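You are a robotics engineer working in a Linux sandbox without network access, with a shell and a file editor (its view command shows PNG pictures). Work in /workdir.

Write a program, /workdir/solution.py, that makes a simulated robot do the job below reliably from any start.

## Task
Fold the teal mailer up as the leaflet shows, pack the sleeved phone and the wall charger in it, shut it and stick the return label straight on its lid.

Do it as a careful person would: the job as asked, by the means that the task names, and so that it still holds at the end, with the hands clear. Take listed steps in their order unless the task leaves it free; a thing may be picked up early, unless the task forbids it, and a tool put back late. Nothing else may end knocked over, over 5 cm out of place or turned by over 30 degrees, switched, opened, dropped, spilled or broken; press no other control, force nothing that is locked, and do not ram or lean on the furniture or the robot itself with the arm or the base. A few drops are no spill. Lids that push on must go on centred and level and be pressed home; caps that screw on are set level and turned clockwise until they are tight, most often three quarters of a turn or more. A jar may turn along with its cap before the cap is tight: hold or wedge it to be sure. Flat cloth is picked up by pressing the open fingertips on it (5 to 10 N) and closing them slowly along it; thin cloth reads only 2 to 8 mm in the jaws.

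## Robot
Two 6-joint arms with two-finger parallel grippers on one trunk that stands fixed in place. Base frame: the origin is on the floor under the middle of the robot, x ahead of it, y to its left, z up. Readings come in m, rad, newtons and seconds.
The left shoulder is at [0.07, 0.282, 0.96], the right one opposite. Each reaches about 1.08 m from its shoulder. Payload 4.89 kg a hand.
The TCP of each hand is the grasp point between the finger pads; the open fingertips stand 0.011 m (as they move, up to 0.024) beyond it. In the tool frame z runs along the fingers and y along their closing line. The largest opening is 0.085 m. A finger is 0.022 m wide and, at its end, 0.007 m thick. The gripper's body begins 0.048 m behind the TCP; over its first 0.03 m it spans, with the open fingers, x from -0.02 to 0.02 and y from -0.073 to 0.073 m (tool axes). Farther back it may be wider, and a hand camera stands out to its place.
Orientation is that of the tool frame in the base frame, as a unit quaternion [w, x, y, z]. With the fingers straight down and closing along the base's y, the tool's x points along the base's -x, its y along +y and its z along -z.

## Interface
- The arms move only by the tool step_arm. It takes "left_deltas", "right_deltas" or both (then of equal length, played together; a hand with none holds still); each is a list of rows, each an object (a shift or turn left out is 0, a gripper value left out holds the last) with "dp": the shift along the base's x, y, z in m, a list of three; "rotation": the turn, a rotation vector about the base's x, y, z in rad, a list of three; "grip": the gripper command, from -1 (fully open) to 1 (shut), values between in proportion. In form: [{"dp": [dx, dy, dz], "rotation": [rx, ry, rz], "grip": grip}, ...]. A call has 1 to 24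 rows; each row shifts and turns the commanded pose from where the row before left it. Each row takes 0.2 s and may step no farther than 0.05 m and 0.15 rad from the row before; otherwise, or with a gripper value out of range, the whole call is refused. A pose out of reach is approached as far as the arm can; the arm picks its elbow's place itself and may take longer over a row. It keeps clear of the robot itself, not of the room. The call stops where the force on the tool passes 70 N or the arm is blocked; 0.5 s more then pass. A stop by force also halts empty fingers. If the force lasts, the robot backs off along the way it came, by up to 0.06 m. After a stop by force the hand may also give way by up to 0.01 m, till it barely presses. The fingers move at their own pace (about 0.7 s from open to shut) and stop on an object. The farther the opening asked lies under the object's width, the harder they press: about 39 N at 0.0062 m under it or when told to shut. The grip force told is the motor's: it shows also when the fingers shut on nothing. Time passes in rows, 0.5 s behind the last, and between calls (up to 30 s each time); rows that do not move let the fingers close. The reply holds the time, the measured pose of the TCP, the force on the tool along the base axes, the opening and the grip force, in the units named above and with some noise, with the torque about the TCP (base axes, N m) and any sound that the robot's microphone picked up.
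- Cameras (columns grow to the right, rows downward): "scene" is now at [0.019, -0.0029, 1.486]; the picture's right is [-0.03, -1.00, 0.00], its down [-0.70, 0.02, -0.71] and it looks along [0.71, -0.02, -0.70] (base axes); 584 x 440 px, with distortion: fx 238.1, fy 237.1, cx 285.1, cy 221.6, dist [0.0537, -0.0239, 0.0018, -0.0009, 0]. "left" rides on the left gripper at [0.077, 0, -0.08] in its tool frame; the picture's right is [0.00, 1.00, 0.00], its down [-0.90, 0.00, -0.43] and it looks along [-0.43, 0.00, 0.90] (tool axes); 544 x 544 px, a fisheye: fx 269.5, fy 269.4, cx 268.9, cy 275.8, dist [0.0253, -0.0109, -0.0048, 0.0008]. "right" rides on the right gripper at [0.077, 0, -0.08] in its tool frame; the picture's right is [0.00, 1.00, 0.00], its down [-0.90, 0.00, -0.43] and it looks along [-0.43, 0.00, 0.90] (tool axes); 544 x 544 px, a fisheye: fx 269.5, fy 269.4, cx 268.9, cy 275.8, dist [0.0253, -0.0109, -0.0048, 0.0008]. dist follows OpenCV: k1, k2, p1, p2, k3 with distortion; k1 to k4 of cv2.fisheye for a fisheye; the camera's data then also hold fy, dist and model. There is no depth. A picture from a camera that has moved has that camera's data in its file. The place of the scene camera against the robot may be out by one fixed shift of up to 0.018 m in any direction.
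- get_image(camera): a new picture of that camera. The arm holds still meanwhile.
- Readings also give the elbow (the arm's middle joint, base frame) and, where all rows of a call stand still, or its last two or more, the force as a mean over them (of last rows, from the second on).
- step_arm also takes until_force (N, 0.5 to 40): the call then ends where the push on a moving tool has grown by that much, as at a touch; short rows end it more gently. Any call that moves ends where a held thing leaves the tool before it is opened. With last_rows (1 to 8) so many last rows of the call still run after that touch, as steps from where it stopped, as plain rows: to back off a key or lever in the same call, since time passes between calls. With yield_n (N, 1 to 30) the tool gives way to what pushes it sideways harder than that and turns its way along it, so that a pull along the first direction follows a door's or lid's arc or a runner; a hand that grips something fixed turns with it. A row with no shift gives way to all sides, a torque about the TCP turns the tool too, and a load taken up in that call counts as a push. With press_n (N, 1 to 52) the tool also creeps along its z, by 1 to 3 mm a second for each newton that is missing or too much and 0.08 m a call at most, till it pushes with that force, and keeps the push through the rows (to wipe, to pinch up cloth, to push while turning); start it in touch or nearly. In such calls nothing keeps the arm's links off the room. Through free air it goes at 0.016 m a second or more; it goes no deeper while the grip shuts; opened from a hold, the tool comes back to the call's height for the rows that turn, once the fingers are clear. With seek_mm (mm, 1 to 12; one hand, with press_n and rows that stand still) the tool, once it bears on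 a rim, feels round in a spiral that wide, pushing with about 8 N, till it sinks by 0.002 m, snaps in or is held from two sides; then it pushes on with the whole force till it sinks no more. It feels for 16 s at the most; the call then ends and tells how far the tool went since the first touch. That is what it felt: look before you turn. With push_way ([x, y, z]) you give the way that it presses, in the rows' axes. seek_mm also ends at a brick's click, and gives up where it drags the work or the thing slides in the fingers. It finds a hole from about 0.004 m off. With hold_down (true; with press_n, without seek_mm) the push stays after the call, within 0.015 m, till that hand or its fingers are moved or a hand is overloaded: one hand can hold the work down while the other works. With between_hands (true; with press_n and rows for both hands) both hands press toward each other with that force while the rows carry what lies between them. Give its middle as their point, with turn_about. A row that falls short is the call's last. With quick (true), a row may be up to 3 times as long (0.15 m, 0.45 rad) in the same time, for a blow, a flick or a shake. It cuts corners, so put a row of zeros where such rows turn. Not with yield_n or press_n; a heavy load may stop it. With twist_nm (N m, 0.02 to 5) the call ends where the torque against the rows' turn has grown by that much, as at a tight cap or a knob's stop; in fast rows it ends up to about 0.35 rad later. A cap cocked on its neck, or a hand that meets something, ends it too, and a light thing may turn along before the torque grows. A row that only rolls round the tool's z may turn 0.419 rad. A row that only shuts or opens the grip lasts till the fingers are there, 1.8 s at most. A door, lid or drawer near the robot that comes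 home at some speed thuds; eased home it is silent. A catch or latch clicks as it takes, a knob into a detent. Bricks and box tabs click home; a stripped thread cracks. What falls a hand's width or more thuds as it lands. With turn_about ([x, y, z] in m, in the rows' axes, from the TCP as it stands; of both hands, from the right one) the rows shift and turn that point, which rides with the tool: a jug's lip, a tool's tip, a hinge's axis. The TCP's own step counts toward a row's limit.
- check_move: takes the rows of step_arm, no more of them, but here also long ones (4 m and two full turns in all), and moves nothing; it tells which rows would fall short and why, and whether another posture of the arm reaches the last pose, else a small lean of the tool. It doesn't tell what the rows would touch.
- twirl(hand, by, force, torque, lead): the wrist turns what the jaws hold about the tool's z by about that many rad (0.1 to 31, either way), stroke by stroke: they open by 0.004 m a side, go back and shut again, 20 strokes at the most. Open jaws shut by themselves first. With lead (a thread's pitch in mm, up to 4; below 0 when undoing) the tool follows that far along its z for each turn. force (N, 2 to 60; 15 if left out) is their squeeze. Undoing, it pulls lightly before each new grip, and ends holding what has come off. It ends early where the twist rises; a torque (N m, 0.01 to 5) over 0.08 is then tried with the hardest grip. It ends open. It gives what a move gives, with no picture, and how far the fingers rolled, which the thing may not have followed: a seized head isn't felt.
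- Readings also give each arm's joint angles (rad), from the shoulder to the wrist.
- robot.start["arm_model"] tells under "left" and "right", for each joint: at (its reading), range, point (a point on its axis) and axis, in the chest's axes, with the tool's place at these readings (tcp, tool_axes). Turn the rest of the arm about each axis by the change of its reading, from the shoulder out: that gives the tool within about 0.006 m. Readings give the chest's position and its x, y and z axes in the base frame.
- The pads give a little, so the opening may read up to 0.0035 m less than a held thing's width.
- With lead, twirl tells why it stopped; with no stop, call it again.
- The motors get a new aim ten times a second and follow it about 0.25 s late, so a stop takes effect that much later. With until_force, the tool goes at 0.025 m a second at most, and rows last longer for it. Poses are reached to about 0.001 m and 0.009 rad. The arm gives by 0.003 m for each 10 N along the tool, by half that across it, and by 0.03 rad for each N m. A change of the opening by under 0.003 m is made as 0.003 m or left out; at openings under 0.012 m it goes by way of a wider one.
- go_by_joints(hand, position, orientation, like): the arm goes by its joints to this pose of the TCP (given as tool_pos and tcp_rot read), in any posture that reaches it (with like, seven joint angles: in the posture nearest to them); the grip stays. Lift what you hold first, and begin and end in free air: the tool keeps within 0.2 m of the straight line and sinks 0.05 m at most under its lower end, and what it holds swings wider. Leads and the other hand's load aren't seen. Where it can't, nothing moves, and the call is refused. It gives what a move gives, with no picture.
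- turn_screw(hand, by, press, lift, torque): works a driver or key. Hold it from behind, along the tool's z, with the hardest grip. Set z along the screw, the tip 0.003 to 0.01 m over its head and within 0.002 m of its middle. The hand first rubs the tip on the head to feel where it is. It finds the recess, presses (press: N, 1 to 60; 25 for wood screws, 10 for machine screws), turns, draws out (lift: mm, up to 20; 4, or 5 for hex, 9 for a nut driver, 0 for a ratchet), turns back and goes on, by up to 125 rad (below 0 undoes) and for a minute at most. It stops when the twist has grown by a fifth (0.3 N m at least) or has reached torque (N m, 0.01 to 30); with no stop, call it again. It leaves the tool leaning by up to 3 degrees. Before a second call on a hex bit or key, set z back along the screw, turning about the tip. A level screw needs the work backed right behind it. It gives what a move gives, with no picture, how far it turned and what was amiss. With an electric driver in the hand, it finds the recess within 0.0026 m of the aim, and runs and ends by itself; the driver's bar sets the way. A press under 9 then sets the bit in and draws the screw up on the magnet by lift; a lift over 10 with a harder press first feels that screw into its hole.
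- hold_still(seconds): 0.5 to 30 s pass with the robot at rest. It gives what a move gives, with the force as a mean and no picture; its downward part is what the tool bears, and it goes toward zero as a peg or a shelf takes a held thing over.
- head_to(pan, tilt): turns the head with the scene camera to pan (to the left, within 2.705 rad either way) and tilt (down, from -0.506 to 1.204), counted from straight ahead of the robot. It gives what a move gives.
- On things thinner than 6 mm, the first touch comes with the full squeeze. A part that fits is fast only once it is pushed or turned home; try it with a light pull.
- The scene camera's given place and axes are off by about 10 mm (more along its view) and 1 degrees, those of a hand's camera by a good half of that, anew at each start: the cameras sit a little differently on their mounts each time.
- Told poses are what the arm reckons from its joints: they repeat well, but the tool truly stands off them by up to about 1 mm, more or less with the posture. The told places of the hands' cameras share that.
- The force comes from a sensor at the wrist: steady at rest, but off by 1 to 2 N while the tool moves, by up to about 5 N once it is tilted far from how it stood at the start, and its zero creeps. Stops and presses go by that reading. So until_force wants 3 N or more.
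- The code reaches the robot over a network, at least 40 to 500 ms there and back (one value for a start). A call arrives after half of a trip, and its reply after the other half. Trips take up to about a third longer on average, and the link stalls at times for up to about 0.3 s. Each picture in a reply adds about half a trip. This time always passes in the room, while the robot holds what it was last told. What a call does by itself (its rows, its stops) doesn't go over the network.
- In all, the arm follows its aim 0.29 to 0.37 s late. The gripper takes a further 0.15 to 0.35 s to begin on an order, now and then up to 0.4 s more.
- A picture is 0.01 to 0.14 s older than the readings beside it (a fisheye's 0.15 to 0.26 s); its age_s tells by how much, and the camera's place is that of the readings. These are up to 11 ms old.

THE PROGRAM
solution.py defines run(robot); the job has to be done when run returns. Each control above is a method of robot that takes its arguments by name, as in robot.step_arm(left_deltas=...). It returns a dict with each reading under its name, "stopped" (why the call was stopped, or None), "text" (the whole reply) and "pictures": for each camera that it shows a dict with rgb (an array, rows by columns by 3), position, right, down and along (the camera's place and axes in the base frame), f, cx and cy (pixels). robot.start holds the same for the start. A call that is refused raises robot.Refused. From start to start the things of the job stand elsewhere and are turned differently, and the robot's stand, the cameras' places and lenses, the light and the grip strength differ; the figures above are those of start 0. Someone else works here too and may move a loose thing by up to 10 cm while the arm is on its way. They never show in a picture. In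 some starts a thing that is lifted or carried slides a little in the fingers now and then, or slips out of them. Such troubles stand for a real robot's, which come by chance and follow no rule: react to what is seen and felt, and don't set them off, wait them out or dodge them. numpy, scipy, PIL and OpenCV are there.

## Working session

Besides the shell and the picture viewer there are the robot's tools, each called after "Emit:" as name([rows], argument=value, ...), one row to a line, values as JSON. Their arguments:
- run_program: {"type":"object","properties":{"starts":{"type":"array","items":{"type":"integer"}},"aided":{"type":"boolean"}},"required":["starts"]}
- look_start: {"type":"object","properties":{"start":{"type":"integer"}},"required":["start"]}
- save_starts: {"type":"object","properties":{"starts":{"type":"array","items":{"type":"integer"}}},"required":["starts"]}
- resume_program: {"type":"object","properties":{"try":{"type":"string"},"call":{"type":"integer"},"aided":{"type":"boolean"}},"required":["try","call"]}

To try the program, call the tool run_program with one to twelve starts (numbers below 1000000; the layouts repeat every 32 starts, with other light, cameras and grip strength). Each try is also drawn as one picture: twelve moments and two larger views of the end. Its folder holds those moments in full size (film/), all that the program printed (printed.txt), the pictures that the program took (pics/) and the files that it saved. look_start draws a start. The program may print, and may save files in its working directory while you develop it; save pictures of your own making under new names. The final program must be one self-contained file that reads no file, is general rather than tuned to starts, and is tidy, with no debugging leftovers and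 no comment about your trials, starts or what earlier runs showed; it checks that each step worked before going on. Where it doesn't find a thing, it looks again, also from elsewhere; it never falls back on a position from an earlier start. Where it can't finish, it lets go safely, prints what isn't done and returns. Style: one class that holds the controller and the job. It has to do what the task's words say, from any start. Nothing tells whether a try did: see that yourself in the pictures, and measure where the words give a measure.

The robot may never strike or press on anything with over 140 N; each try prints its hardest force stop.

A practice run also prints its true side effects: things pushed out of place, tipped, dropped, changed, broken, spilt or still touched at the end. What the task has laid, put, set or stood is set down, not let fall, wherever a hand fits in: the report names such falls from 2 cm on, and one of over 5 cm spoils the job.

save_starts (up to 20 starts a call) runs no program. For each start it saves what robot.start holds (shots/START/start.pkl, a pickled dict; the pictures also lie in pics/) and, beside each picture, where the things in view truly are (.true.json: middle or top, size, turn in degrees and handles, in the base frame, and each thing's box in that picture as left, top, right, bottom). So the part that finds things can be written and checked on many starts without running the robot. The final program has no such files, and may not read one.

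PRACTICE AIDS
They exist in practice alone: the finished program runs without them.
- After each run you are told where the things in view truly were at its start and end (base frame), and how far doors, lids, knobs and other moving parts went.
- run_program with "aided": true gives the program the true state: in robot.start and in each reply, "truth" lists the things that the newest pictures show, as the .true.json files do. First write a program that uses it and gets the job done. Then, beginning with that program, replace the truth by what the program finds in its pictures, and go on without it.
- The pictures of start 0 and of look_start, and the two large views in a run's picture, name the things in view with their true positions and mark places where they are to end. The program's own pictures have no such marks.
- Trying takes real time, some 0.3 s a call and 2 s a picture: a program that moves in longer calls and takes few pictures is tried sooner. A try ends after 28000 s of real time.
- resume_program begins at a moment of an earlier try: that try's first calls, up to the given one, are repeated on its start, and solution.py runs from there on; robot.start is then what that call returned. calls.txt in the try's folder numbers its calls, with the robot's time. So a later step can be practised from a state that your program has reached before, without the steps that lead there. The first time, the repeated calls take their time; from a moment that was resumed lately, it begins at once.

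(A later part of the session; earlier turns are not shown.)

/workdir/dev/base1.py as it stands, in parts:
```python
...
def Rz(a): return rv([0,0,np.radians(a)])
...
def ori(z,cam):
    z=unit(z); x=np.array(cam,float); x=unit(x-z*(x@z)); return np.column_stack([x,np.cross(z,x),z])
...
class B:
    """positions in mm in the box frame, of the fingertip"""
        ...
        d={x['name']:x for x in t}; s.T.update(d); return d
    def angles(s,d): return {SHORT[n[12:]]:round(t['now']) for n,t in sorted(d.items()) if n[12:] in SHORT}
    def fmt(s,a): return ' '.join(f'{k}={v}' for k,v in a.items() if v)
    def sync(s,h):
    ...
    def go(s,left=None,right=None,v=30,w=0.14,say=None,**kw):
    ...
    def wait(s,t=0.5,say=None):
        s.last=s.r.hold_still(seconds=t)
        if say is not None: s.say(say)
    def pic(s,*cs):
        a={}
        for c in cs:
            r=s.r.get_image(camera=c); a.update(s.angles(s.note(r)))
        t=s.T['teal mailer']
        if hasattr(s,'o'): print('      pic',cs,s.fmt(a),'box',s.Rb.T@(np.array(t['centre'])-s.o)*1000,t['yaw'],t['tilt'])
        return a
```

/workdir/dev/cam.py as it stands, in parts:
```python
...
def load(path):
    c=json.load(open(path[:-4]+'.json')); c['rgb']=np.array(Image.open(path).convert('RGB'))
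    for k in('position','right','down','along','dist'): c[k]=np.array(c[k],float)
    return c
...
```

View /workdir/v/a.png

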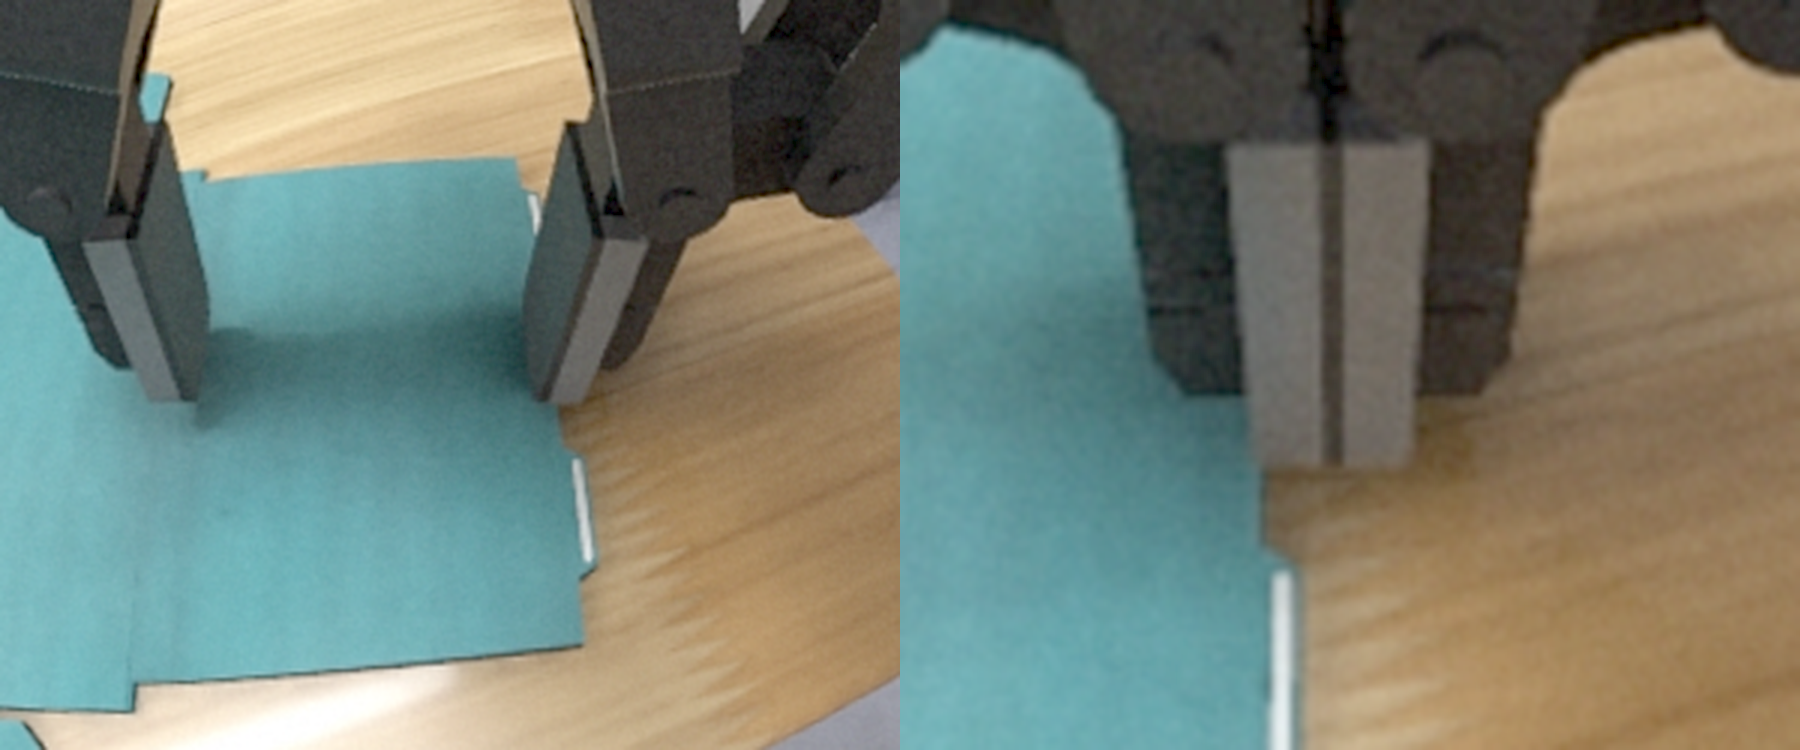

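Emit:
resume_program(try="runs/006_start0", call=3, aided=true)

```text
start 0: the program ran to its end; ended at 28 s after 14 calls; force stops 0; side effects: rp box is still touched; rp box right inner is still touched; picture: runs/008_start0/film.png
truly, at the start (base frame, m): teal mailer middle [0.759, -0.109, 0.741], turned -109.0 degrees; sleeved phone middle [0.713, 0.157, 0.748], turned 75.0 degrees; teal mailer inside top [0.763, -0.111, 0.743], turned -109.0 degrees; wall charger middle [0.907, 0.265, 0.751], turned -97.0 degrees; return label middle [0.878, 0.15, 0.793], turned -120.0 degrees; teal mailer right front ear middle [0.648, -0.186, 0.741], turned to -0.0 degrees (shut 90.0, open 0.0); teal mailer right inner wall middle [0.701, -0.281, 0.741], turned to 0.0 degrees (shut 90.0, open 0.0); teal mailer right wall top middle [0.711, -0.251, 0.741], turned to 0.0 degrees (shut 90.0, open 0.0); teal mailer right outer wall middle [0.721, -0.221, 0.741], turned to -0.0 degrees (shut 90.0, open 0.0); orange silicone pad middle [0.707, 0.423, 0.753], turned -90.0 degrees; teal mailer right back ear middle [0.8, -0.237, 0.741], turned to 0.0 degrees (shut 90.0, open 0.0); teal mailer front wall middle [0.682, -0.083, 0.741], turned to 0.0 degrees (shut 90.0, open 0.0); pressure plate middle [0.795, 0.423, 0.755], turned -90.0 degrees; grey press parts mat middle [0.811, 0.423, 0.745], turned -90.0 degrees; brass thumb nut middle [0.717, 0.524, 0.748], turned -90.0 degrees; teal mailer back wall middle [0.836, -0.135, 0.741], turned to -0.0 degrees (shut 90.0, open 0.0)
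truly, at the end (base frame, m): teal mailer middle [0.759, -0.11, 0.741], turned -109.0 degrees; sleeved phone middle [0.713, 0.157, 0.748], turned 75.0 degrees; teal mailer inside top [0.763, -0.111, 0.743], turned -109.0 degrees; wall charger middle [0.907, 0.265, 0.751], turned -97.0 degrees; return label middle [0.878, 0.15, 0.793], turned -120.0 degrees; teal mailer right inner wall middle [0.701, -0.282, 0.748], turned to 2.5 degrees (shut 90.0, open 0.0); teal mailer right wall top middle [0.711, -0.252, 0.744], turned to 2.8 degrees (shut 90.0, open 0.0); teal mailer left outer wall middle [0.796, 0.002, 0.742], turned to 0.0 degrees (shut 90.0, open 0.0); teal mailer back wall middle [0.836, -0.136, 0.741], turned to 0.0 degrees (shut 90.0, open 0.0); teal mailer front wall middle [0.682, -0.084, 0.742], turned to 0.0 degrees (shut 90.0, open 0.0); teal mailer right outer wall middle [0.722, -0.221, 0.743], turned to 2.2 degrees (shut 90.0, open 0.0); teal mailer left back ear middle [0.869, -0.033, 0.742], turned to 0.0 degrees (shut 90.0, open 0.0); teal mailer left front ear middle [0.717, 0.018, 0.742], turned to 0.0 degrees (shut 90.0, open 0.0); teal mailer left wall top middle [0.807, 0.032, 0.742], turned to -0.0 degrees (shut 90.0, open 0.0); teal mailer right front ear middle [0.649, -0.186, 0.742], turned to 0.0 degrees (shut 90.0, open 0.0); teal mailer right back ear middle [0.801, -0.238, 0.742], turned to 0.0 degrees (shut 90.0, open 0.0)
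truly, parts that move: teal mailer right front ear turns from 90 (shut) to 0 (open) degrees: -0 at the start, -0 to -0 on the way, 0 at the end; teal mailer right inner wall turns from 90 (shut) to 0 (open) degrees: 0 at the start, 0 to 2.5 on the way, 2.5 at the end; teal mailer right wall top turns from 90 (shut) to 0 (open) degrees: 0 at the start, 0 to 2.8 on the way, 2.8 at the end; teal mailer right outer wall turns from 90 (shut) to 0 (open) degrees: -0 at the start, -0 to 2.2 on the way, 2.2 at the end; teal mailer right back ear turns from 90 (shut) to 0 (open) degrees: 0 at the start, 0 to 0 on the way, 0 at the end; teal mailer front wall turns from 90 (shut) to 0 (open) degrees: 0 at the start, 0 to 0 on the way, 0 at the end; teal mailer back wall turns from 90 (shut) to 0 (open) degrees: -0 at the start, -0 to -0 on the way, 0 at the end; teal mailer left outer wall turns from 90 (shut) to 0 (open) degrees: -0 at the start, -0 to -0 on the way, 0 at the end
  11.8 above l:[-30.6  -0.1   3.3] F[-3.9 -3.4 14. ] w0.0 r:[226.2   0.5   3.8] F[-0.3  0.8  0.2] w0.0 
  13.2 table l:[-30.5  -0.1   3.3] F[-3.9 -3.2 14.4] w0.0 r:[226.2   0.7  -0.3] F[0.  0.9 0.2] w0.0 
  14.5 in l:[-30.5  -0.1   3.3] F[-3.9 -3.1 14. ] w0.0 r:[222.   -0.1  -0.4] F[0.4 0.8 0.9] w0.0 
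  15.8 in l:[-30.6  -0.    3.3] F[-4.  -3.1 14.1] w0.0 r:[220.8   0.4  -0.2] F[0.2 0.7 0.2] w0.0 
  17.2 in l:[-30.6  -0.    3.3] F[-3.7 -3.1 14. ] w0.0 r:[220.8   0.4  -0.2] F[-0.2  0.6  0.3] w0.0 
  18.5 in l:[-30.5   0.1   3.3] F[-3.9 -2.9 13.9] w0.0 r:[219.8   0.2  -0.2] F[ 2.8 -0.1  0.5] w0.0 
  19.9 in l:[-30.5   0.1   3.3] F[-3.7 -2.8 14.1] w0.0 r:[219.8   0.2  -0.2] F[ 3.5 -0.2  0.8] w0.0 
  21.2 in l:[-30.5   0.1   3.3] F[-3.9 -2.8 14. ] w0.0 r:[219.7   0.2  -0.2] F[5.7 0.1 0.8] w0.0 
      pic ('right',)  box [0. 0. 1.] -109.0 0
  22.9 up l:[-30.5   0.1   3.3] F[-3.7 -2.7 13.8] w0.0 r:[219.8   0.4   0.6] F[6.2 0.  0.5] w0.0 
  24.5 up l:[-30.5   0.1   3.3] F[-3.6 -2.6 13.9] w0.0 r:[220.    0.5   2.7] F[ 5.8 -0.1  0.3] w0.0 rO=1
  26.0 up l:[-30.5   0.1   3.3] F[-3.6 -2.7 14. ] w0.0 r:[219.8   0.3   5.5] F[7.3 0.8 0.2] w0.0 rI=1 rO=2 rT=1
  27.8 up l:[-30.5   0.2   3.3] F[-3.7 -2.7 14. ] w0.0 r:[219.3   0.4   9.9] F[7.  0.3 0.9] w0.0 rI=2 rO=2 rT=3
      pic ('right',) rI=2 rO=2 rT=3 box [0. 0. 1.] -109.0 0
```

```bash
cd /workdir; ls -la --time-style=full-iso $(ls -d runs/* | tail -1)
```

```text
total 908
drwxr-xr-x 4 agent agent   4096 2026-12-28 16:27:19.727664020 +0000 .
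drwxr-xr-x 8 agent agent   4096 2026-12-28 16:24:52.579657813 +0000 ..
-rw-r--r-- 1 agent agent    313 1970-01-01 00:00:00.000000000 +0000 calls.txt
drwxr-xr-x 2 agent agent   4096 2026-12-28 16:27:19.719664019 +0000 film
-rw-r--r-- 1 agent agent 895233 1970-01-01 00:00:00.000000000 +0000 film.png
drwxr-xr-x 2 agent agent   4096 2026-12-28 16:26:23.227891862 +0000 pics
-rw-r--r-- 1 agent agent   1335 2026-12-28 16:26:23.239661637 +0000 printed.txt
-rw-r--r-- 1 agent agent   5353 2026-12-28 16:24:52.591269914 +0000 solution.py
```

```bash
cd /workdir; cat dev/base1.py > solution.py; cat >> solution.py <<'EOF'
def run(robot):
    b=B(robot)
    RL=ori([0.4,0,-1],[0,-1,0]); RR=ori([0,0,-1],[0,-1,0])
    b.go(left=[((-50,35,150),RL,0),((-50,35,10),)],right=[((50,-128,150),RR,0),((50,-128,5),)],v=45)
    b.go(left=[((-50,35,-1),),(None,)],right=[((50,-128,-0.4),),((50,-118,-0.4),)],v=5,say='in')
    arc=lambda a:((50,-52.5-57.5*np.cos(np.radians(a))-11+3,57.5*np.sin(np.radians(a))-0.4),)
    b.go(right=[arc(a) for a in range(4,53,4)],say='arc')
    def at(a,z):
        return ((50,-52.5-11-1.5/np.sin(np.radians(a))-(z-1.5)/np.tan(np.radians(a)),z),)
    Z=[(None,)]*3
    b.go(right=[((50,-128,40),)]+Z,v=10,say='free')
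    for a,z in ((90,20),(90,10),(120,25),(150,20),(168,12)):
        if a==90 and z==20: way=[((50,-128,1),),((50,-100,1),),((50,-70,20),)]
        elif a==90: way=[((50,-100,10),)]
        else: way=[((50,-90,z+10),),at(a-10,z+10)]
        b.go(right=way+[at(a,z)]+Z,v=10,say=f'at {a} {z}')
        b.go(right=[((50,-100,50),),((50,-120,50),)]+Z,v=12,say='free')
    b.wait(6,say='w')
EOF
(for i in 1 2 3 4 5 6; do sleep 15; top -bn1 | head -12; done > /tmp/top.log 2>&1 &)
```

```text
(no output)
```

Emit:
run_program(starts=[0], aided=true)

```text
start 0: the program ran to its end; ended at 51 s after 15 calls; force stops 0; side effects: rp box is still touched; picture: runs/009_start0/film.png
truly, at the start (base frame, m): teal mailer middle [0.759, -0.109, 0.741], turned -109.0 degrees; sleeved phone middle [0.713, 0.157, 0.748], turned 75.0 degrees; teal mailer inside top [0.763, -0.111, 0.743], turned -109.0 degrees; wall charger middle [0.907, 0.265, 0.751], turned -97.0 degrees; return label middle [0.878, 0.15, 0.793], turned -120.0 degrees; teal mailer right front ear middle [0.648, -0.186, 0.741], turned to -0.0 degrees (shut 90.0, open 0.0); teal mailer right inner wall middle [0.701, -0.281, 0.741], turned to 0.0 degrees (shut 90.0, open 0.0); teal mailer right wall top middle [0.711, -0.251, 0.741], turned to 0.0 degrees (shut 90.0, open 0.0); teal mailer right outer wall middle [0.721, -0.221, 0.741], turned to -0.0 degrees (shut 90.0, open 0.0); orange silicone pad middle [0.707, 0.423, 0.753], turned -90.0 degrees; teal mailer right back ear middle [0.8, -0.237, 0.741], turned to 0.0 degrees (shut 90.0, open 0.0); teal mailer front wall middle [0.682, -0.083, 0.741], turned to 0.0 degrees (shut 90.0, open 0.0); pressure plate middle [0.795, 0.423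, 0.755], turned -90.0 degrees; grey press parts mat middle [0.811, 0.423, 0.745], turned -90.0 degrees; brass thumb nut middle [0.717, 0.524, 0.748], turned -90.0 degrees; teal mailer back wall middle [0.836, -0.135, 0.741], turned to -0.0 degrees (shut 90.0, open 0.0)
truly, at the end (base frame, m): teal mailer middle [0.773, -0.112, 0.741], turned -102.0 degrees; sleeved phone middle [0.713, 0.157, 0.748], turned 75.0 degrees; teal mailer inside top [0.777, -0.113, 0.743], turned -102.0 degrees; wall charger middle [0.907, 0.265, 0.751], turned -97.0 degrees; return label middle [0.878, 0.15, 0.793], turned -120.0 degrees; teal mailer left outer wall middle [0.799, 0.002, 0.742], turned to 0.0 degrees (shut 90.0, open 0.0); teal mailer left back ear middle [0.875, -0.024, 0.742], turned to 0.0 degrees (shut 90.0, open 0.0); teal mailer back wall middle [0.853, -0.13, 0.741], turned to 0.0 degrees (shut 90.0, open 0.0); teal mailer front wall middle [0.694, -0.095, 0.742], turned to 0.0 degrees (shut 90.0, open 0.0); teal mailer left wall top middle [0.806, 0.034, 0.742], turned to -0.0 degrees (shut 90.0, open 0.0); teal mailer right front ear middle [0.672, -0.201, 0.742], turned to 0.0 degrees (shut 90.0, open 0.0); teal mailer left front ear middle [0.718, 0.01, 0.742], turned to 0.0 degrees (shut 90.0, open 0.0); teal mailer left inner wall middle [0.812, 0.065, 0.742], turned to -0.0 degrees (shut 90.0, open 0.0); teal mailer left lid wing middle [0.953, -0.051, 0.742], turned to 0.0 degrees (shut 90.0, open 0.0); teal mailer lid middle [0.931, -0.147, 0.741], turned to -0.0 degrees (shut 90.0, open 0.0); teal mailer right back ear middle [0.828, -0.235, 0.742], turned to 0.0 degrees (shut 90.0, open 0.0)
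truly, parts that move: teal mailer right front ear turns from 90 (shut) to 0 (open) degrees: -0 at the start, -0 to -0 on the way, 0 at the end; teal mailer right inner wall turns from 90 (shut) to 0 (open) degrees: 0 at the start, 0 to 0 on the way, 0 at the end; teal mailer right wall top turns from 90 (shut) to 0 (open) degrees: 0 at the start, 0 to 0 on the way, -0 at the end; teal mailer right outer wall turns from 90 (shut) to 0 (open) degrees: -0 at the start, -0 to -0 on the way, 0 at the end; teal mailer right back ear turns from 90 (shut) to 0 (open) degrees: 0 at the start, 0 to 0 on the way, 0 at the end; teal mailer front wall turns from 90 (shut) to 0 (open) degrees: 0 at the start, 0 to 1.1 on the way, 0 at the end; teal mailer back wall turns from 90 (shut) to 0 (open) degrees: -0 at the start, -0 to -0 on the way, 0 at the end; teal mailer left back ear turns from 90 (shut) to 0 (open) degrees: 0 at the start, 0 to 0 on the way, 0 at the end
   5.4 in l:[-50.2  35.9   3.6] F[0.5 0.1 8.8] w0.0 r:[  50.2 -119.2   -0.4] F[ 1.4 -3.3  2.9] w0.0 
   8.7 arc l:[-50.2  36.    3.6] F[0.5 0.3 8.4] w0.0 r:[ 49.5 -96.4  44.4] F[0.2 0.5 0.5] w0.0 F=1
  10.9 free l:[-50.2  36.    3.6] F[0.5 0.1 8.8] w0.0 r:[  49.5 -128.4   40. ] F[-0.4  0.4  1. ] w0.0 F=1
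  14.6 at 90 20 l:[-51.   36.8   3.5] F[-1.1  2.   8.1] w0.0 r:[ 49.5 -65.7  19.9] F[-0.4  0.3 -0.3] w0.0 
  17.4 free l:[-51.   36.8   3.5] F[-1.1  1.9  7.9] w0.0 r:[  49.5 -120.7   50.2] F[-0.6  0.5  1. ] w0.0 
  20.5 at 90 10 l:[-51.   36.7   3.5] F[-0.9  1.7  8.2] w0.0 r:[ 49.8 -65.9  10. ] F[-0.7  0.4  1. ] w0.0 
  23.3 free l:[-51.   36.7   3.5] F[-0.8  1.5  8.1] w0.0 r:[  48.8 -120.8   50.1] F[-0.   0.6  0.5] w0.0 
  26.6 at 120 25 l:[-51.   36.7   3.5] F[-0.9  1.7  8.1] w0.0 r:[ 48.9 -52.2  25.3] F[-0.4  0.7  0.4] w0.0 
  29.4 free l:[-50.9  36.6   3.5] F[-0.8  1.7  8.1] w0.0 r:[  49.4 -120.5   49.9] F[-0.5  1.5  0.1] w0.0 
  33.1 at 150 20 l:[-50.8  36.6   3.5] F[-0.6  1.4  8.3] w0.0 r:[ 49.6 -34.3  19.5] F[-0.2  1.2  0.6] w0.0 
  36.3 free l:[-50.8  36.6   3.5] F[-0.6  1.5  8.1] w0.0 r:[  49.4 -120.4   49.9] F[0.1 0.8 1. ] w0.0 
  40.6 at 168 12 l:[-50.8  36.5   3.5] F[-0.8  1.3  8.1] w0.0 r:[ 49.9 -21.4  12. ] F[-0.5  0.3  0.8] w0.0 
  44.0 free l:[-50.8  36.5   3.5] F[-0.6  1.4  8.1] w0.0 r:[  49.8 -120.3   50.3] F[0.1 0.7 0.2] w0.0 
  50.5 w l:[-50.8  36.5   3.5] F[-0.7  1.4  8.1] w0.0 r:[  49.8 -120.3   50.3] F[0.1 1.1 0.2] w0.0
```

```bash
cd /workdir; ls -la --time-style=full-iso $(ls -d runs/* | tail -1) | grep -E 'printed|solution'; head -26 /tmp/top.log
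```

```text
-rw-r--r-- 1 agent agent    1468 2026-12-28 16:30:35.813846845 +0000 printed.txt
-rw-r--r-- 1 agent agent    5886 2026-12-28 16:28:20.664762869 +0000 solution.py
top - 16:28:21 up 54 min,  0 users,  load average: 0.00, 0.00, 0.00
Tasks: 84 total, 1 running, 82 sleep, 1 d-sleep, 0 stopped, 0 zombie
%Cpu(s): 30.2 us,  7.0 sy,  0.0 ni, 46.5 id,  9.3 wa,  0.0 hi,  2.3 si,  4.7 st 
MiB Mem :   3984.7 total,   3768.8 free,    277.8 used,    122.6 buff/cache     
MiB Swap:      0.0 total,      0.0 free,      0.0 used.   3706.9 avail Mem 

  PID USER      PR  NI    VIRT    RES    SHR S  %CPU  %MEM     TIME+ COMMAND
 1639 agent     20   0  129828  47348  23544 D  73.9   1.2   0:00.20 python3.13
 1636 agent     20   0   19604  15792   8760 S   4.9   0.4   0:00.05 python3.13
    1 root      10 -10   66628  14152   9976 S   0.0   0.3   0:09.85 process_a+
    2 root      20   0       0      0      0 S   0.0   0.0   0:00.00 kthreadd
    3 root      20   0       0      0      0 S   0.0   0.0   0:00.00 pool_work+
top - 16:28:36 up 54 min,  0 users,  load average: 0.00, 0.00, 0.00
Tasks: 83 total, 1 running, 82 sleep, 0 d-sleep, 0 stopped, 0 zombie
%Cpu(s):  0.0 us,  0.0 sy,  0.0 ni,100.0 id,  0.0 wa,  0.0 hi,  0.0 si,  0.0 st 
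MiB Mem :   3984.7 total,   3709.0 free,    315.7 used,    166.4 buff/cache     
MiB Swap:      0.0 total,      0.0 free,      0.0 used.   3669.1 avail Mem 

  PID USER      PR  NI    VIRT    RES    SHR S  %CPU  %MEM     TIME+ COMMAND
    1 root      10 -10   65832  13480   9976 S   0.0   0.3   0:09.87 process_a+
    2 root      20   0       0      0      0 S   0.0   0.0   0:00.00 kthreadd
    3 root      20   0       0      0      0 S   0.0   0.0   0:00.00 pool_work+
    4 root       0 -20       0      0      0 I   0.0   0.0   0:00.00 kworker/R+
    5 root       0 -20       0      0      0 I   0.0   0.0   0:00.00 kworker/R+
top - 16:28:51 up 54 min,  0 users,  load average: 0.00, 0.00, 0.00
Tasks: 83 total, 1 running, 82 sleep, 0 d-sleep, 0 stopped, 0 zombie
```

```bash
cd /workdir; cat dev/base1.py > solution.py; cat >> solution.py <<'EOF'
def run(robot):
    b=B(robot)
    RL=ori([0.5,-0.25,-1],[-0.3,-1,0]); RR=ori([0,0,-1],[0,-1,0]); X=25
    b.go(left=[((X,70,150),RL,0),((X,70,10),)],right=[((X,-128,150),RR,0),((X,-128,5),)],v=45)
    b.go(left=[((X,70,-1.5),),(None,)],right=[((X,-124,0),),((X,-117,0),)],v=5,say='in')
    arc=lambda a:((X,-52.5-57.5*np.cos(np.radians(a))-11+4,57.5*np.sin(np.radians(a))),)
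    b.go(right=[arc(a) for a in range(5,51,5)],say='arc')
    def at(a,z):
        return ((X,-52.5-11-1.5/np.sin(np.radians(a))-(z-1.5)/np.tan(np.radians(a)),z),)
    Z=[(None,)]*2
    b.go(right=[((X,-128,40),)]+Z,v=10,say='free')
    if b.T['teal mailer front wall']['now']<8: return
    for a,z in ((90,20),(90,10),(120,25),(150,20),(168,12)):
        if a==90 and z==20: way=[((X,-128,1),),((X,-100,1),),((X,-70,20),)]
        elif a==90: way=[((X,-100,10),)]
        else: way=[((X,-90,z+10),),at(a-10,z+10)]
        b.go(right=way+[at(a,z)]+Z,v=15,say=f'at {a} {z}')
        b.go(right=[((X,-100,50),),((X,-120,50),)]+Z,v=20,say='free')
    b.wait(6,say='w')
EOF
```

```text
(no output)
```

Emit:
run_program(starts=[0], aided=true)

```text
start 0: the program ran to its end; ended at 12 s after 5 calls; force stops 0; side effects: none; picture: runs/010_start0/film.png
truly, at the start (base frame, m): teal mailer middle [0.759, -0.109, 0.741], turned -109.0 degrees; sleeved phone middle [0.713, 0.157, 0.748], turned 75.0 degrees; teal mailer inside top [0.763, -0.111, 0.743], turned -109.0 degrees; wall charger middle [0.907, 0.265, 0.751], turned -97.0 degrees; return label middle [0.878, 0.15, 0.793], turned -120.0 degrees; teal mailer right front ear middle [0.648, -0.186, 0.741], turned to -0.0 degrees (shut 90.0, open 0.0); teal mailer right inner wall middle [0.701, -0.281, 0.741], turned to 0.0 degrees (shut 90.0, open 0.0); teal mailer right wall top middle [0.711, -0.251, 0.741], turned to 0.0 degrees (shut 90.0, open 0.0); teal mailer right outer wall middle [0.721, -0.221, 0.741], turned to -0.0 degrees (shut 90.0, open 0.0); orange silicone pad middle [0.707, 0.423, 0.753], turned -90.0 degrees; teal mailer right back ear middle [0.8, -0.237, 0.741],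 turned to 0.0 degrees (shut 90.0, open 0.0); teal mailer front wall middle [0.682, -0.083, 0.741], turned to 0.0 degrees (shut 90.0, open 0.0); pressure plate middle [0.795, 0.423, 0.755], turned -90.0 degrees; grey press parts mat middle [0.811, 0.423, 0.745], turned -90.0 degrees; brass thumb nut middle [0.717, 0.524, 0.748], turned -90.0 degrees; teal mailer back wall middle [0.836, -0.135, 0.741], turned to -0.0 degrees (shut 90.0, open 0.0)
truly, at the end (base frame, m): teal mailer middle [0.762, -0.11, 0.742], turned -108.0 degrees; sleeved phone middle [0.713, 0.157, 0.748], turned 75.0 degrees; teal mailer inside top [0.766, -0.112, 0.743], turned -108.0 degrees; wall charger middle [0.907, 0.265, 0.751], turned -97.0 degrees; return label middle [0.878, 0.15, 0.793], turned -120.0 degrees; teal mailer front wall middle [0.685, -0.085, 0.742], turned to -0.0 degrees (shut 90.0, open 0.0); teal mailer right front ear middle [0.652, -0.187, 0.742], turned to 0.0 degrees (shut 90.0, open 0.0); teal mailer back wall middle [0.84, -0.136, 0.742], turned to -0.0 degrees (shut 90.0, open 0.0); teal mailer left front ear middle [0.721, 0.017, 0.742], turned to 0.0 degrees (shut 90.0, open 0.0); teal mailer left outer wall middle [0.8, 0.001, 0.742], turned to 0.0 degrees (shut 90.0, open 0.0); teal mailer left back ear middle [0.872, -0.033, 0.742], turned to 0.0 degrees (shut 90.0, open 0.0); teal mailer right outer wall middle [0.725, -0.222, 0.742], turned to 0.0 degrees (shut 90.0, open 0.0); teal mailer left wall top middle [0.81, 0.032, 0.742], turned to -0.0 degrees (shut 90.0, open 0.0); teal mailer lid middle [0.915, -0.162, 0.741], turned to 0.0 degrees (shut 90.0, open 0.0); teal mailer right wall top middle [0.715, -0.253, 0.742], turned to -0.0 degrees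 (shut 90.0, open 0.0); teal mailer right back ear middle [0.804, -0.238, 0.742], turned to 0.0 degrees (shut 90.0, open 0.0)
truly, parts that move: teal mailer right front ear turns from 90 (shut) to 0 (open) degrees: -0 at the start, -0 to -0 on the way, 0 at the end; teal mailer right inner wall turns from 90 (shut) to 0 (open) degrees: 0 at the start, 0 to 0 on the way, -0 at the end; teal mailer right wall top turns from 90 (shut) to 0 (open) degrees: 0 at the start, 0 to 0 on the way, -0 at the end; teal mailer right outer wall turns from 90 (shut) to 0 (open) degrees: -0 at the start, -0 to -0 on the way, 0 at the end; teal mailer right back ear turns from 90 (shut) to 0 (open) degrees: 0 at the start, 0 to 0 on the way, 0 at the end; teal mailer front wall turns from 90 (shut) to 0 (open) degrees: 0 at the start, 0 to 0 on the way, -0 at the end; teal mailer back wall turns from 90 (shut) to 0 (open) degrees: -0 at the start, -0 to -0 on the way, -0 at the end; teal mailer left front ear turns from 90 (shut) to 0 (open) degrees: -0 at the start, -0 to -0 on the way, 0 at the end
   >> left hand out of reach, approached as far as the arm can: row 10 (row 10: joint 3 at its end (1 is at the shoulder); short by 0.00
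   >> short left [  34.4  -85.  -168.2]
   >> left hand out of reach, approached as far as the arm can: row 9 (row 9: joint 3 at its end (1 is at the shoulder); short by 0.006 
   >> short left [ 14.3 -34.3 -69.1]
   >> left hand out of reach, approached as far as the arm can: row 7 (row 7: joint 3 at its end (1 is at the shoulder); short by 0.006 
   >> short left [  25.1  -58.4 -116.2]
   7.6 in l:[-21.9  27.6 114.5] F[-0.1 -0.1  1. ] w14.4 r:[  25.  -117.4   -0.3] F[-0.2  0.2  0.2] w0.0 
  10.4 arc l:[-22.1  27.6 114.6] F[-0.1 -0.   0.8] w14.4 r:[ 25.1 -97.1  43.5] F[-0.1 -0.3  0.6] w0.0 
  12.3 free l:[-22.   27.5 114.6] F[-0.1  0.1  0.8] w14.4 r:[  25.1 -128.4   40.3] F[-0.3  1.1  0.4] w0.0
```

```bash
cd /workdir; cat > dev/kin.py <<'EOF'
import numpy as np
from scipy.spatial.transform import Rotation as Rot
A2,A3,D4,D5,D6=0.425,0.392,0.134,0.1,0.242
def rv(v): return Rot.from_rotvec(v).as_matrix()
def ik(h,p,R):
    """joint angles (6) in the start's posture, stretch of the arm (1 = straight), key points"""
    s=1 if h=='left' else -1
    base=np.array([0.06,0.42*s,0.96]); w=p-R[:,2]*D6; d=w-base
    r=np.hypot(d[0],d[1]); head=np.arctan2(d[1],d[0])+s*np.arcsin(min(1,D4/r))
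    f=np.array([np.cos(head),np.sin(head),0]); l=np.array([-f[1],f[0],0]); up=np.array([0,0,1.])
    z=R[:,2]; a=np.cross(z,l); a/=np.linalg.norm(a)     # wrist-2 axis: forward when the tool points down
    tilt=np.arctan2(-a[2],a@f)
    w1=w-a*D5; u=(w1-base)@f; v=w1[2]-0.96; L=np.hypot(u,v)
    c=np.clip((L*L-A2*A2-A3*A3)/(2*A2*A3),-1,1); q4=np.arccos(c)
    q2=np.arctan2(u,v)-np.arctan2(A3*np.sin(q4),A2+A3*c)
    q5=q2+q4-tilt; q6=np.arccos(np.clip(-s*(z@l),-1,1))
    x=-R[:,0]; q7=-s*np.arctan2(x@np.cross(-z,a),x@a)*-1
    elbow=base+f*A2*np.sin(q2)+up*A2*np.cos(q2)
    pts=dict(base=base,elbow=elbow,w1=w1+l*s*0.127,w1b=w1,w2=w,flange=w+z*0.1,l=l*s)
    return np.array([-s*head,q2,q4,q5,q6,q7]),L/(A2+A3),pts
if __name__=='__main__':
    import pickle
    for k in (0,3,8):
        d=pickle.load(open(f'/workdir/shots/{k}/start.pkl','rb'))
        for h in('left','right'):
            q=d[h+'_tcp_rot'];R=Rot.from_quat([q[1],q[2],q[3],q[0]]).as_matrix()
            j,L,pts=ik(h,np.array(d[h+'_tool_pos']),R); print(h,j.round(3),d[h+'_joint angles'],pts['elbow'].round(3),d[h+'_elbow'],pts['w1'].round(3),d['arm_model'][h]['point'][4])
EOF
python3 dev/kin.py; for g in osmesa egl; do MUJOCO_GL=$g python3 -c "
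import mujoco
m=mujoco.MjModel.from_xml_string('<mujoco><worldbody><geom size=\"1\"/></worldbody></mujoco>');d=mujoco.MjData(m)
r=mujoco.Renderer(m,100,100);mujoco.mj_forward(m,d);r.update_scene(d);print(r.render().shape)" 2>&1 | tail -1; done; which gcc cc g++ clang
cat dev/base1.py > solution.py; cat >> solution.py <<'EOF'
def run(robot):
    b=B(robot)
    RL=ori([0.6,0.3,-1],[-1,0,0]); RR=ori([0,0,-1],[0,-1,0]); X=25
    b.go(left=[((X,100,150),RL,0),((X,100,12),)],right=[((X,-128,150),RR,0),((X,-128,5),)],v=45)
    b.go(left=[((X,100,0.5),),(None,)],right=[((X,-124,0),),((X,-117,0),)],v=5,say='in')
    arc=lambda a:((X,-52.5-57.5*np.cos(np.radians(a))-11+4,57.5*np.sin(np.radians(a))),)
    b.go(right=[arc(a) for a in range(5,51,5)],say='arc')
    def at(a,z):
        return ((X,-52.5-11-1.5/np.sin(np.radians(a))-(z-1.5)/np.tan(np.radians(a)),z),)
    Z=[(None,)]*2
    b.go(right=[((X,-128,40),)]+Z,v=10,say='free')
    if b.T['teal mailer front wall']['now']<8: return
    for a,z in ((90,20),(90,10),(120,25),(150,20),(168,12)):
        if a==90 and z==20: way=[((X,-128,1),),((X,-100,1),),((X,-70,20),)]
        elif a==90: way=[((X,-100,10),)]
        else: way=[((X,-90,z+10),),at(a-10,z+10)]
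        b.go(right=way+[at(a,z)]+Z,v=15,say=f'at {a} {z}')
        b.go(right=[((X,-100,50),),((X,-120,50),)]+Z,v=20,say='free')
    b.wait(6,say='w')
EOF
python3 - <<'EOF'
import sys; sys.path.insert(0,'/workdir/dev')
from kin import *; from base1 import *
Rb=Rz(-109); R=Rb@ori([0.6,0.3,-1],[-1,0,0])
for z in (0.15,0):
    print(ik('left',np.array([0.759,-0.109,0.74])+Rb@[0.025,0.1,z]-R[:,2]*0.024,R)[:2])
EOF
```

```text
left [-0.069  0.211  1.56   1.771  1.571 -0.069] [-0.07, 0.211, 0.0, 1.56, 1.772, 1.571, -0.07] [0.149 0.426 1.376] [0.1489, 0.419, 1.376] [0.533 0.446 1.298] [0.5323, 0.4461, 0.3377]
right [0.029 0.176 1.672 1.847 1.571 0.029] [0.03, 0.176, 0.0, 1.672, 1.848, 1.571, 0.03] [ 0.134 -0.418  1.378] [0.134, -0.4109, 1.3779] [ 0.511 -0.4    1.271] [0.5109, -0.3998, 0.3113]
left [-0.223 -0.012  1.917  1.907  1.57  -0.225] [-0.222, -0.012, 0.0, 1.916, 1.906, 1.571, -0.223] [0.055 0.419 1.385] [0.057, 0.412, 1.3848] [0.418 0.494 1.257] [0.4179, 0.4938, 0.2967]
right [0.339 0.217 1.64  1.855 1.57  0.339] [0.339, 0.216, 0.0, 1.641, 1.855, 1.571, 0.34] [ 0.146 -0.39   1.375] [0.144, -0.3832, 1.3749] [ 0.499 -0.258  1.264] [0.4984, -0.2579, 0.3044]
left [0.343 0.373 1.546 1.919 1.571 0.343] [0.344, 0.372, 0.0, 1.546, 1.92, 1.571, 0.344] [0.206 0.368 1.356] [0.2029, 0.3611, 1.3561] [0.551 0.237 1.222] [0.5503, 0.2371, 0.2623]
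right [-0.176  0.322  1.6    1.922  1.571 -0.178] [-0.176, 0.323, 0.0, 1.599, 1.92, 1.571, -0.178] [ 0.193 -0.444  1.363] [0.1938, -0.437, 1.3631] [ 0.556 -0.501  1.228] [0.5562, -0.5013, 0.2685]
AttributeError: 'NoneType' object has no attribute 'glGetError'
AttributeError: 'NoneType' object has no attribute 'eglQueryString'
(array([ 0.4,  1.2,  0.6,  2. ,  1.1, -1.5]), np.float64(0.9623832855808403))
(array([ 0.4,  1.3,  0.6,  2.2,  1.1, -1.5]), np.float64(0.9517427666084793))which: no gcc in (/usr/local/sbin:/usr/local/bin:/usr/sbin:/usr/bin:/sbin:/bin)
which: no cc in (/usr/local/sbin:/usr/local/bin:/usr/sbin:/usr/bin:/sbin:/bin)
which: no g++ in (/usr/local/sbin:/usr/local/bin:/usr/sbin:/usr/bin:/sbin:/bin)
which: no clang in (/usr/local/sbin:/usr/local/bin:/usr/sbin:/usr/bin:/sbin:/bin)
```

Emit:
run_program(starts=[0], aided=true)

```text
start 0: the program ran to its end; ended at 11 s after 4 calls; force stops 0; side effects: rp box back is still touched; picture: runs/011_start0/film.png
truly, at the start (base frame, m): teal mailer middle [0.759, -0.109, 0.741], turned -109.0 degrees; sleeved phone middle [0.713, 0.157, 0.748], turned 75.0 degrees; teal mailer inside top [0.763, -0.111, 0.743], turned -109.0 degrees; wall charger middle [0.907, 0.265, 0.751], turned -97.0 degrees; return label middle [0.878, 0.15, 0.793], turned -120.0 degrees; teal mailer right front ear middle [0.648, -0.186, 0.741], turned to -0.0 degrees (shut 90.0, open 0.0); teal mailer right inner wall middle [0.701, -0.281, 0.741], turned to 0.0 degrees (shut 90.0, open 0.0); teal mailer right wall top middle [0.711, -0.251, 0.741], turned to 0.0 degrees (shut 90.0, open 0.0); teal mailer right outer wall middle [0.721, -0.221, 0.741], turned to -0.0 degrees (shut 90.0, open 0.0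); orange silicone pad middle [0.707, 0.423, 0.753], turned -90.0 degrees; teal mailer right back ear middle [0.8, -0.237, 0.741], turned to 0.0 degrees (shut 90.0, open 0.0); teal mailer front wall middle [0.682, -0.083, 0.741], turned to 0.0 degrees (shut 90.0, open 0.0); pressure plate middle [0.795, 0.423, 0.755], turned -90.0 degrees; grey press parts mat middle [0.811, 0.423, 0.745], turned -90.0 degrees; brass thumb nut middle [0.717, 0.524, 0.748], turned -90.0 degrees; teal mailer back wall middle [0.836, -0.135, 0.741], turned to -0.0 degrees (shut 90.0, open 0.0)
truly, at the end (base frame, m): teal mailer middle [0.765, -0.111, 0.742], turned -108.0 degrees; sleeved phone middle [0.713, 0.157, 0.748], turned 75.0 degrees; teal mailer inside top [0.769, -0.113, 0.743], turned -108.0 degrees; wall charger middle [0.907, 0.265, 0.751], turned -97.0 degrees; return label middle [0.878, 0.15, 0.793], turned -120.0 degrees; teal mailer back wall middle [0.843, -0.137, 0.741], turned to 0.0 degrees (shut 90.0, open 0.0); teal mailer lid middle [0.918, -0.162, 0.742], turned to 0.2 degrees (shut 90.0, open 0.0); teal mailer front wall middle [0.688, -0.086, 0.742], turned to 0.2 degrees (shut 90.0, open 0.0); teal mailer right back ear middle [0.807, -0.239, 0.742], turned to 0.0 degrees (shut 90.0, open 0.0); teal mailer right lid wing middle [0.888, -0.255, 0.742], turned to 0.1 degrees (shut 90.0, open 0.0); teal mailer right front ear middle [0.655, -0.189, 0.742], turned to -0.0 degrees (shut 90.0, open 0.0); teal mailer left back ear middle [0.875, -0.034, 0.742], turned to 0.0 degrees (shut 90.0, open 0.0); teal mailer left lid wing middle [0.949, -0.069, 0.742], turned to 0.0 degrees (shut 90.0, open 0.0); teal mailer right outer wall middle [0.728, -0.223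, 0.742], turned to 0.0 degrees (shut 90.0, open 0.0); teal mailer tuck flap middle [0.991, -0.186, 0.742], turned to 0.0 degrees (shut 90.0, open 0.0); teal mailer left front ear middle [0.723, 0.016, 0.742], turned to -0.0 degrees (shut 90.0, open 0.0)
truly, parts that move: teal mailer right front ear turns from 90 (shut) to 0 (open) degrees: -0 at the start, -0 to -0 on the way, -0 at the end; teal mailer right inner wall turns from 90 (shut) to 0 (open) degrees: 0 at the start, 0 to 0 on the way, 0 at the end; teal mailer right wall top turns from 90 (shut) to 0 (open) degrees: 0 at the start, 0 to 0 on the way, 0 at the end; teal mailer right outer wall turns from 90 (shut) to 0 (open) degrees: -0 at the start, -0 to -0 on the way, 0 at the end; teal mailer right back ear turns from 90 (shut) to 0 (open) degrees: 0 at the start, 0 to 0 on the way, 0 at the end; teal mailer front wall turns from 90 (shut) to 0 (open) degrees: 0 at the start, 0 to 0.2 on the way, 0.2 at the end; teal mailer back wall turns from 90 (shut) to 0 (open) degrees: -0 at the start, -0 to -0 on the way, 0 at the end; teal mailer lid turns from 90 (shut) to 0 (open) degrees: -0 at the start, -0 to 0.2 on the way, 0.2 at the end
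   >> short left [-1.1  0.2 -7.6]
   6.2 in l:[ 24.8 101.3   8.1] F[ 1.2 -0.3 12.1] w0.0 r:[  25.5 -119.5   -0.2] F[-0.1 -4.7  0.8] w0.0 
   8.9 arc l:[ 24.1 102.5   8. ] F[ 0.8  4.  11.7] w0.0 r:[ 25.1 -97.   43.7] F[-0.3  0.3  0.2] w0.0 
  10.9 free l:[ 24.1 102.5   8. ] F[ 0.8  4.  11.8] w0.0 r:[  25.  -128.7   40. ] F[-0.2  0.5  0.1] w0.0
```

```bash
cd /workdir; sed -i "s/round(t\['now'\])/round(t['now'],1)/; s/for k,v in a.items() if v)/for k,v in a.items() if abs(v)>0.25)/" dev/base1.py; cat dev/base1.py > solution.py; cat >> solution.py <<'EOF'
def run(robot):
    b=B(robot)
    RL=ori([0.6,0.3,-1],[-1,0,0]); RR=ori([0,0,-1],[0,-1,0]); X=25
    b.go(left=[((X,100,150),RL,0),((X,100,12),)],right=[((X,-128,150),RR,0),((X,-128,5),)],v=45)
    b.go(left=[((X,100,2),),(None,)],right=[((X,-124,0),),(None,)],v=5,say='in')
    b.go(left=[(None,)]*5,press_n=30,hold_down=True,push_way=[0,0,-1],say='hold')
    Z=[(None,)]*2
    b.go(right=[((X,-116,0),)]+Z,v=5,say='in')
    for z in (1.5,3,5,7,10,14,20,28):
        b.go(right=[((X,-116+57.5-np.sqrt(57.5**2-z*z),z),)]+Z,v=3,say='up')
    b.pic('right')
EOF
```

```text
(no output)
```

Emit:
run_program(starts=[0], aided=true)

```text
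start 0: the program ran to its end; ended at 22 s after 13 calls; force stops 0; side effects: rp box front is still touched; rp box back is still touched; picture: runs/012_start0/film.png
truly, at the start (base frame, m): teal mailer middle [0.759, -0.109, 0.741], turned -109.0 degrees; sleeved phone middle [0.713, 0.157, 0.748], turned 75.0 degrees; teal mailer inside top [0.763, -0.111, 0.743], turned -109.0 degrees; wall charger middle [0.907, 0.265, 0.751], turned -97.0 degrees; return label middle [0.878, 0.15, 0.793], turned -120.0 degrees; teal mailer right front ear middle [0.648, -0.186, 0.741], turned to -0.0 degrees (shut 90.0, open 0.0); teal mailer right inner wall middle [0.701, -0.281, 0.741], turned to 0.0 degrees (shut 90.0, open 0.0); teal mailer right wall top middle [0.711, -0.251, 0.741], turned to 0.0 degrees (shut 90.0, open 0.0); teal mailer right outer wall middle [0.721, -0.221, 0.741], turned to -0.0 degrees (shut 90.0, open 0.0); orange silicone pad middle [0.707, 0.423, 0.753], turned -90.0 degrees; teal mailer right back ear middle [0.8, -0.237, 0.741], turned to 0.0 degrees (shut 90.0, open 0.0); teal mailer front wall middle [0.682, -0.083, 0.741], turned to 0.0 degrees (shut 90.0, open 0.0); pressure plate middle [0.795, 0.423, 0.755], turned -90.0 degrees; grey press parts mat middle [0.811, 0.423, 0.745], turned -90.0 degrees; brass thumb nut middle [0.717, 0.524, 0.748], turned -90.0 degrees; teal mailer back wall middle [0.836, -0.135, 0.741], turned to -0.0 degrees (shut 90.0, open 0.0)
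truly, at the end (base frame, m): teal mailer middle [0.762, -0.11, 0.749], turned -109.0 degrees; sleeved phone middle [0.713, 0.157, 0.748], turned 75.0 degrees; teal mailer inside top [0.766, -0.112, 0.75], turned -109.0 degrees; wall charger middle [0.907, 0.265, 0.751], turned -97.0 degrees; return label middle [0.878, 0.15, 0.793], turned -120.0 degrees; teal mailer back wall middle [0.839, -0.136, 0.742], turned to 7.5 degrees (shut 90.0, open 0.0); teal mailer front wall middle [0.686, -0.085, 0.762], turned to 5.2 degrees (shut 90.0, open 0.0); teal mailer lid middle [0.914, -0.162, 0.741], turned to 0.2 degrees (shut 90.0, open 0.0); teal mailer right front ear middle [0.653, -0.188, 0.762], turned to 0.0 degrees (shut 90.0, open 0.0); teal mailer right back ear middle [0.803, -0.238, 0.742], turned to 0.1 degrees (shut 90.0, open 0.0); teal mailer right lid wing middle [0.884, -0.255, 0.742], turned to 0.2 degrees (shut 90.0, open 0.0); teal mailer left back ear middle [0.872, -0.033, 0.742], turned to 0.1 degrees (shut 90.0, open 0.0); teal mailer left lid wing middle [0.946, -0.069, 0.742], turned to 0.1 degrees (shut 90.0, open 0.0); teal mailer left front ear middle [0.721, 0.017, 0.762], turned to 0.0 degrees (shut 90.0, open 0.0); teal mailer right outer wall middle [0.725, -0.222, 0.749], turned to 0.3 degrees (shut 90.0, open 0.0); teal mailer tuck flap middle [0.987, -0.186, 0.742], turned to -0.0 degrees (shut 90.0, open 0.0)
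truly, parts that move: teal mailer right front ear turns from 90 (shut) to 0 (open) degrees: -0 at the start, -0 to -0 on the way, 0 at the end; teal mailer right inner wall turns from 90 (shut) to 0 (open) degrees: 0 at the start, 0 to 0 on the way, 0 at the end; teal mailer right wall top turns from 90 (shut) to 0 (open) degrees: 0 at the start, 0 to 0 on the way, 0 at the end; teal mailer right outer wall turns from 90 (shut) to 0 (open) degrees: -0 at the start, -0 to 0.3 on the way, 0.3 at the end; teal mailer right back ear turns from 90 (shut) to 0 (open) degrees: 0 at the start, 0 to 0.1 on the way, 0.1 at the end; teal mailer front wall turns from 90 (shut) to 0 (open) degrees: 0 at the start, 0 to 5.2 on the way, 5.2 at the end; teal mailer back wall turns from 90 (shut) to 0 (open) degrees: -0 at the start, -0 to 7.5 on the way, 7.5 at the end; teal mailer lid turns from 90 (shut) to 0 (open) degrees: -0 at the start, -0 to 0.2 on the way, 0.2 at the end
   >> short left [ 0.  -0.1 -6.2]
   6.0 in l:[ 24.9 100.    8.2] F[ 0.9 -3.7 10.4] w0.0 r:[  25.1 -124.2    0.1] F[-0.4  0.2  0.4] w0.0 
   7.7 hold l:[ 24.9 100.2   7.9] F[  0.9 -10.5  29.9] w0.0 r:[  25.2 -124.7    0.5] F[-0.4  0.4  0.4] w0.0 
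   9.3 in l:[ 25.  101.4   7.8] F[ 1.6 -6.1 28.8] w0.0 r:[  25.6 -119.5    0.3] F[-0.7 -6.6  2.4] w0.0 
  10.6 up l:[ 25.1 101.5   7.8] F[ 1.4 -5.8 28.8] w0.0 r:[  25.3 -119.2    0.8] F[ 0.6 -5.6  0.3] w0.0 B=0.3
  12.0 up l:[ 25.  101.7   7.8] F[ 1.4 -5.  28.7] w0.0 r:[  25.6 -119.     2.6] F[-0.3 -5.2  0.5] w0.0 B=0.9
  13.3 up l:[ 25.  101.8   7.8] F[ 1.3 -4.7 28.5] w0.0 r:[  25.1 -119.1    4.3] F[ 1.4 -4.8  0.6] w0.0 B=1.4
  14.7 up l:[ 25.1 101.9   7.8] F[ 1.2 -4.1 28.4] w0.0 r:[  25.3 -118.9    6.2] F[ 0.7 -5.2 -0.1] w0.0 B=2.0 F=0.3
  16.4 up l:[ 24.9 101.9   7.8] F[ 1.7 -4.  28.4] w0.0 r:[  25.5 -118.6    9. ] F[-1.1 -5.5 -0.2] w0.0 B=2.9 F=0.5 rO=0.3
  17.9 up l:[ 24.9 101.9   7.8] F[ 1.5 -3.7 28.6] w0.0 r:[  25.3 -118.3   12.6] F[-0.2 -7.9 -0.4] w0.0 B=3.9 F=1.2 rO=0.3
  19.7 up l:[ 24.9 101.9   7.8] F[ 1.7 -3.2 28.3] w0.0 r:[  25.5 -117.5   19.5] F[  1.3 -11.9   0.9] w0.0 B=5.8 F=2.5 rO=0.3
   >> short right [ 6.4 -1.6  0.9]
  21.4 up l:[ 24.9 102.4   7.8] F[ 2.6 -1.5 29.1] w0.0 r:[  25.5 -115.8   27.1] F[  0.6 -16.    2. ] w0.0 B=7.5 F=5.2 rO=0.3
      pic ('right',) B=7.5 F=5.2 rO=0.3 box [-0.   3.2  9. ] -109.0 8
```

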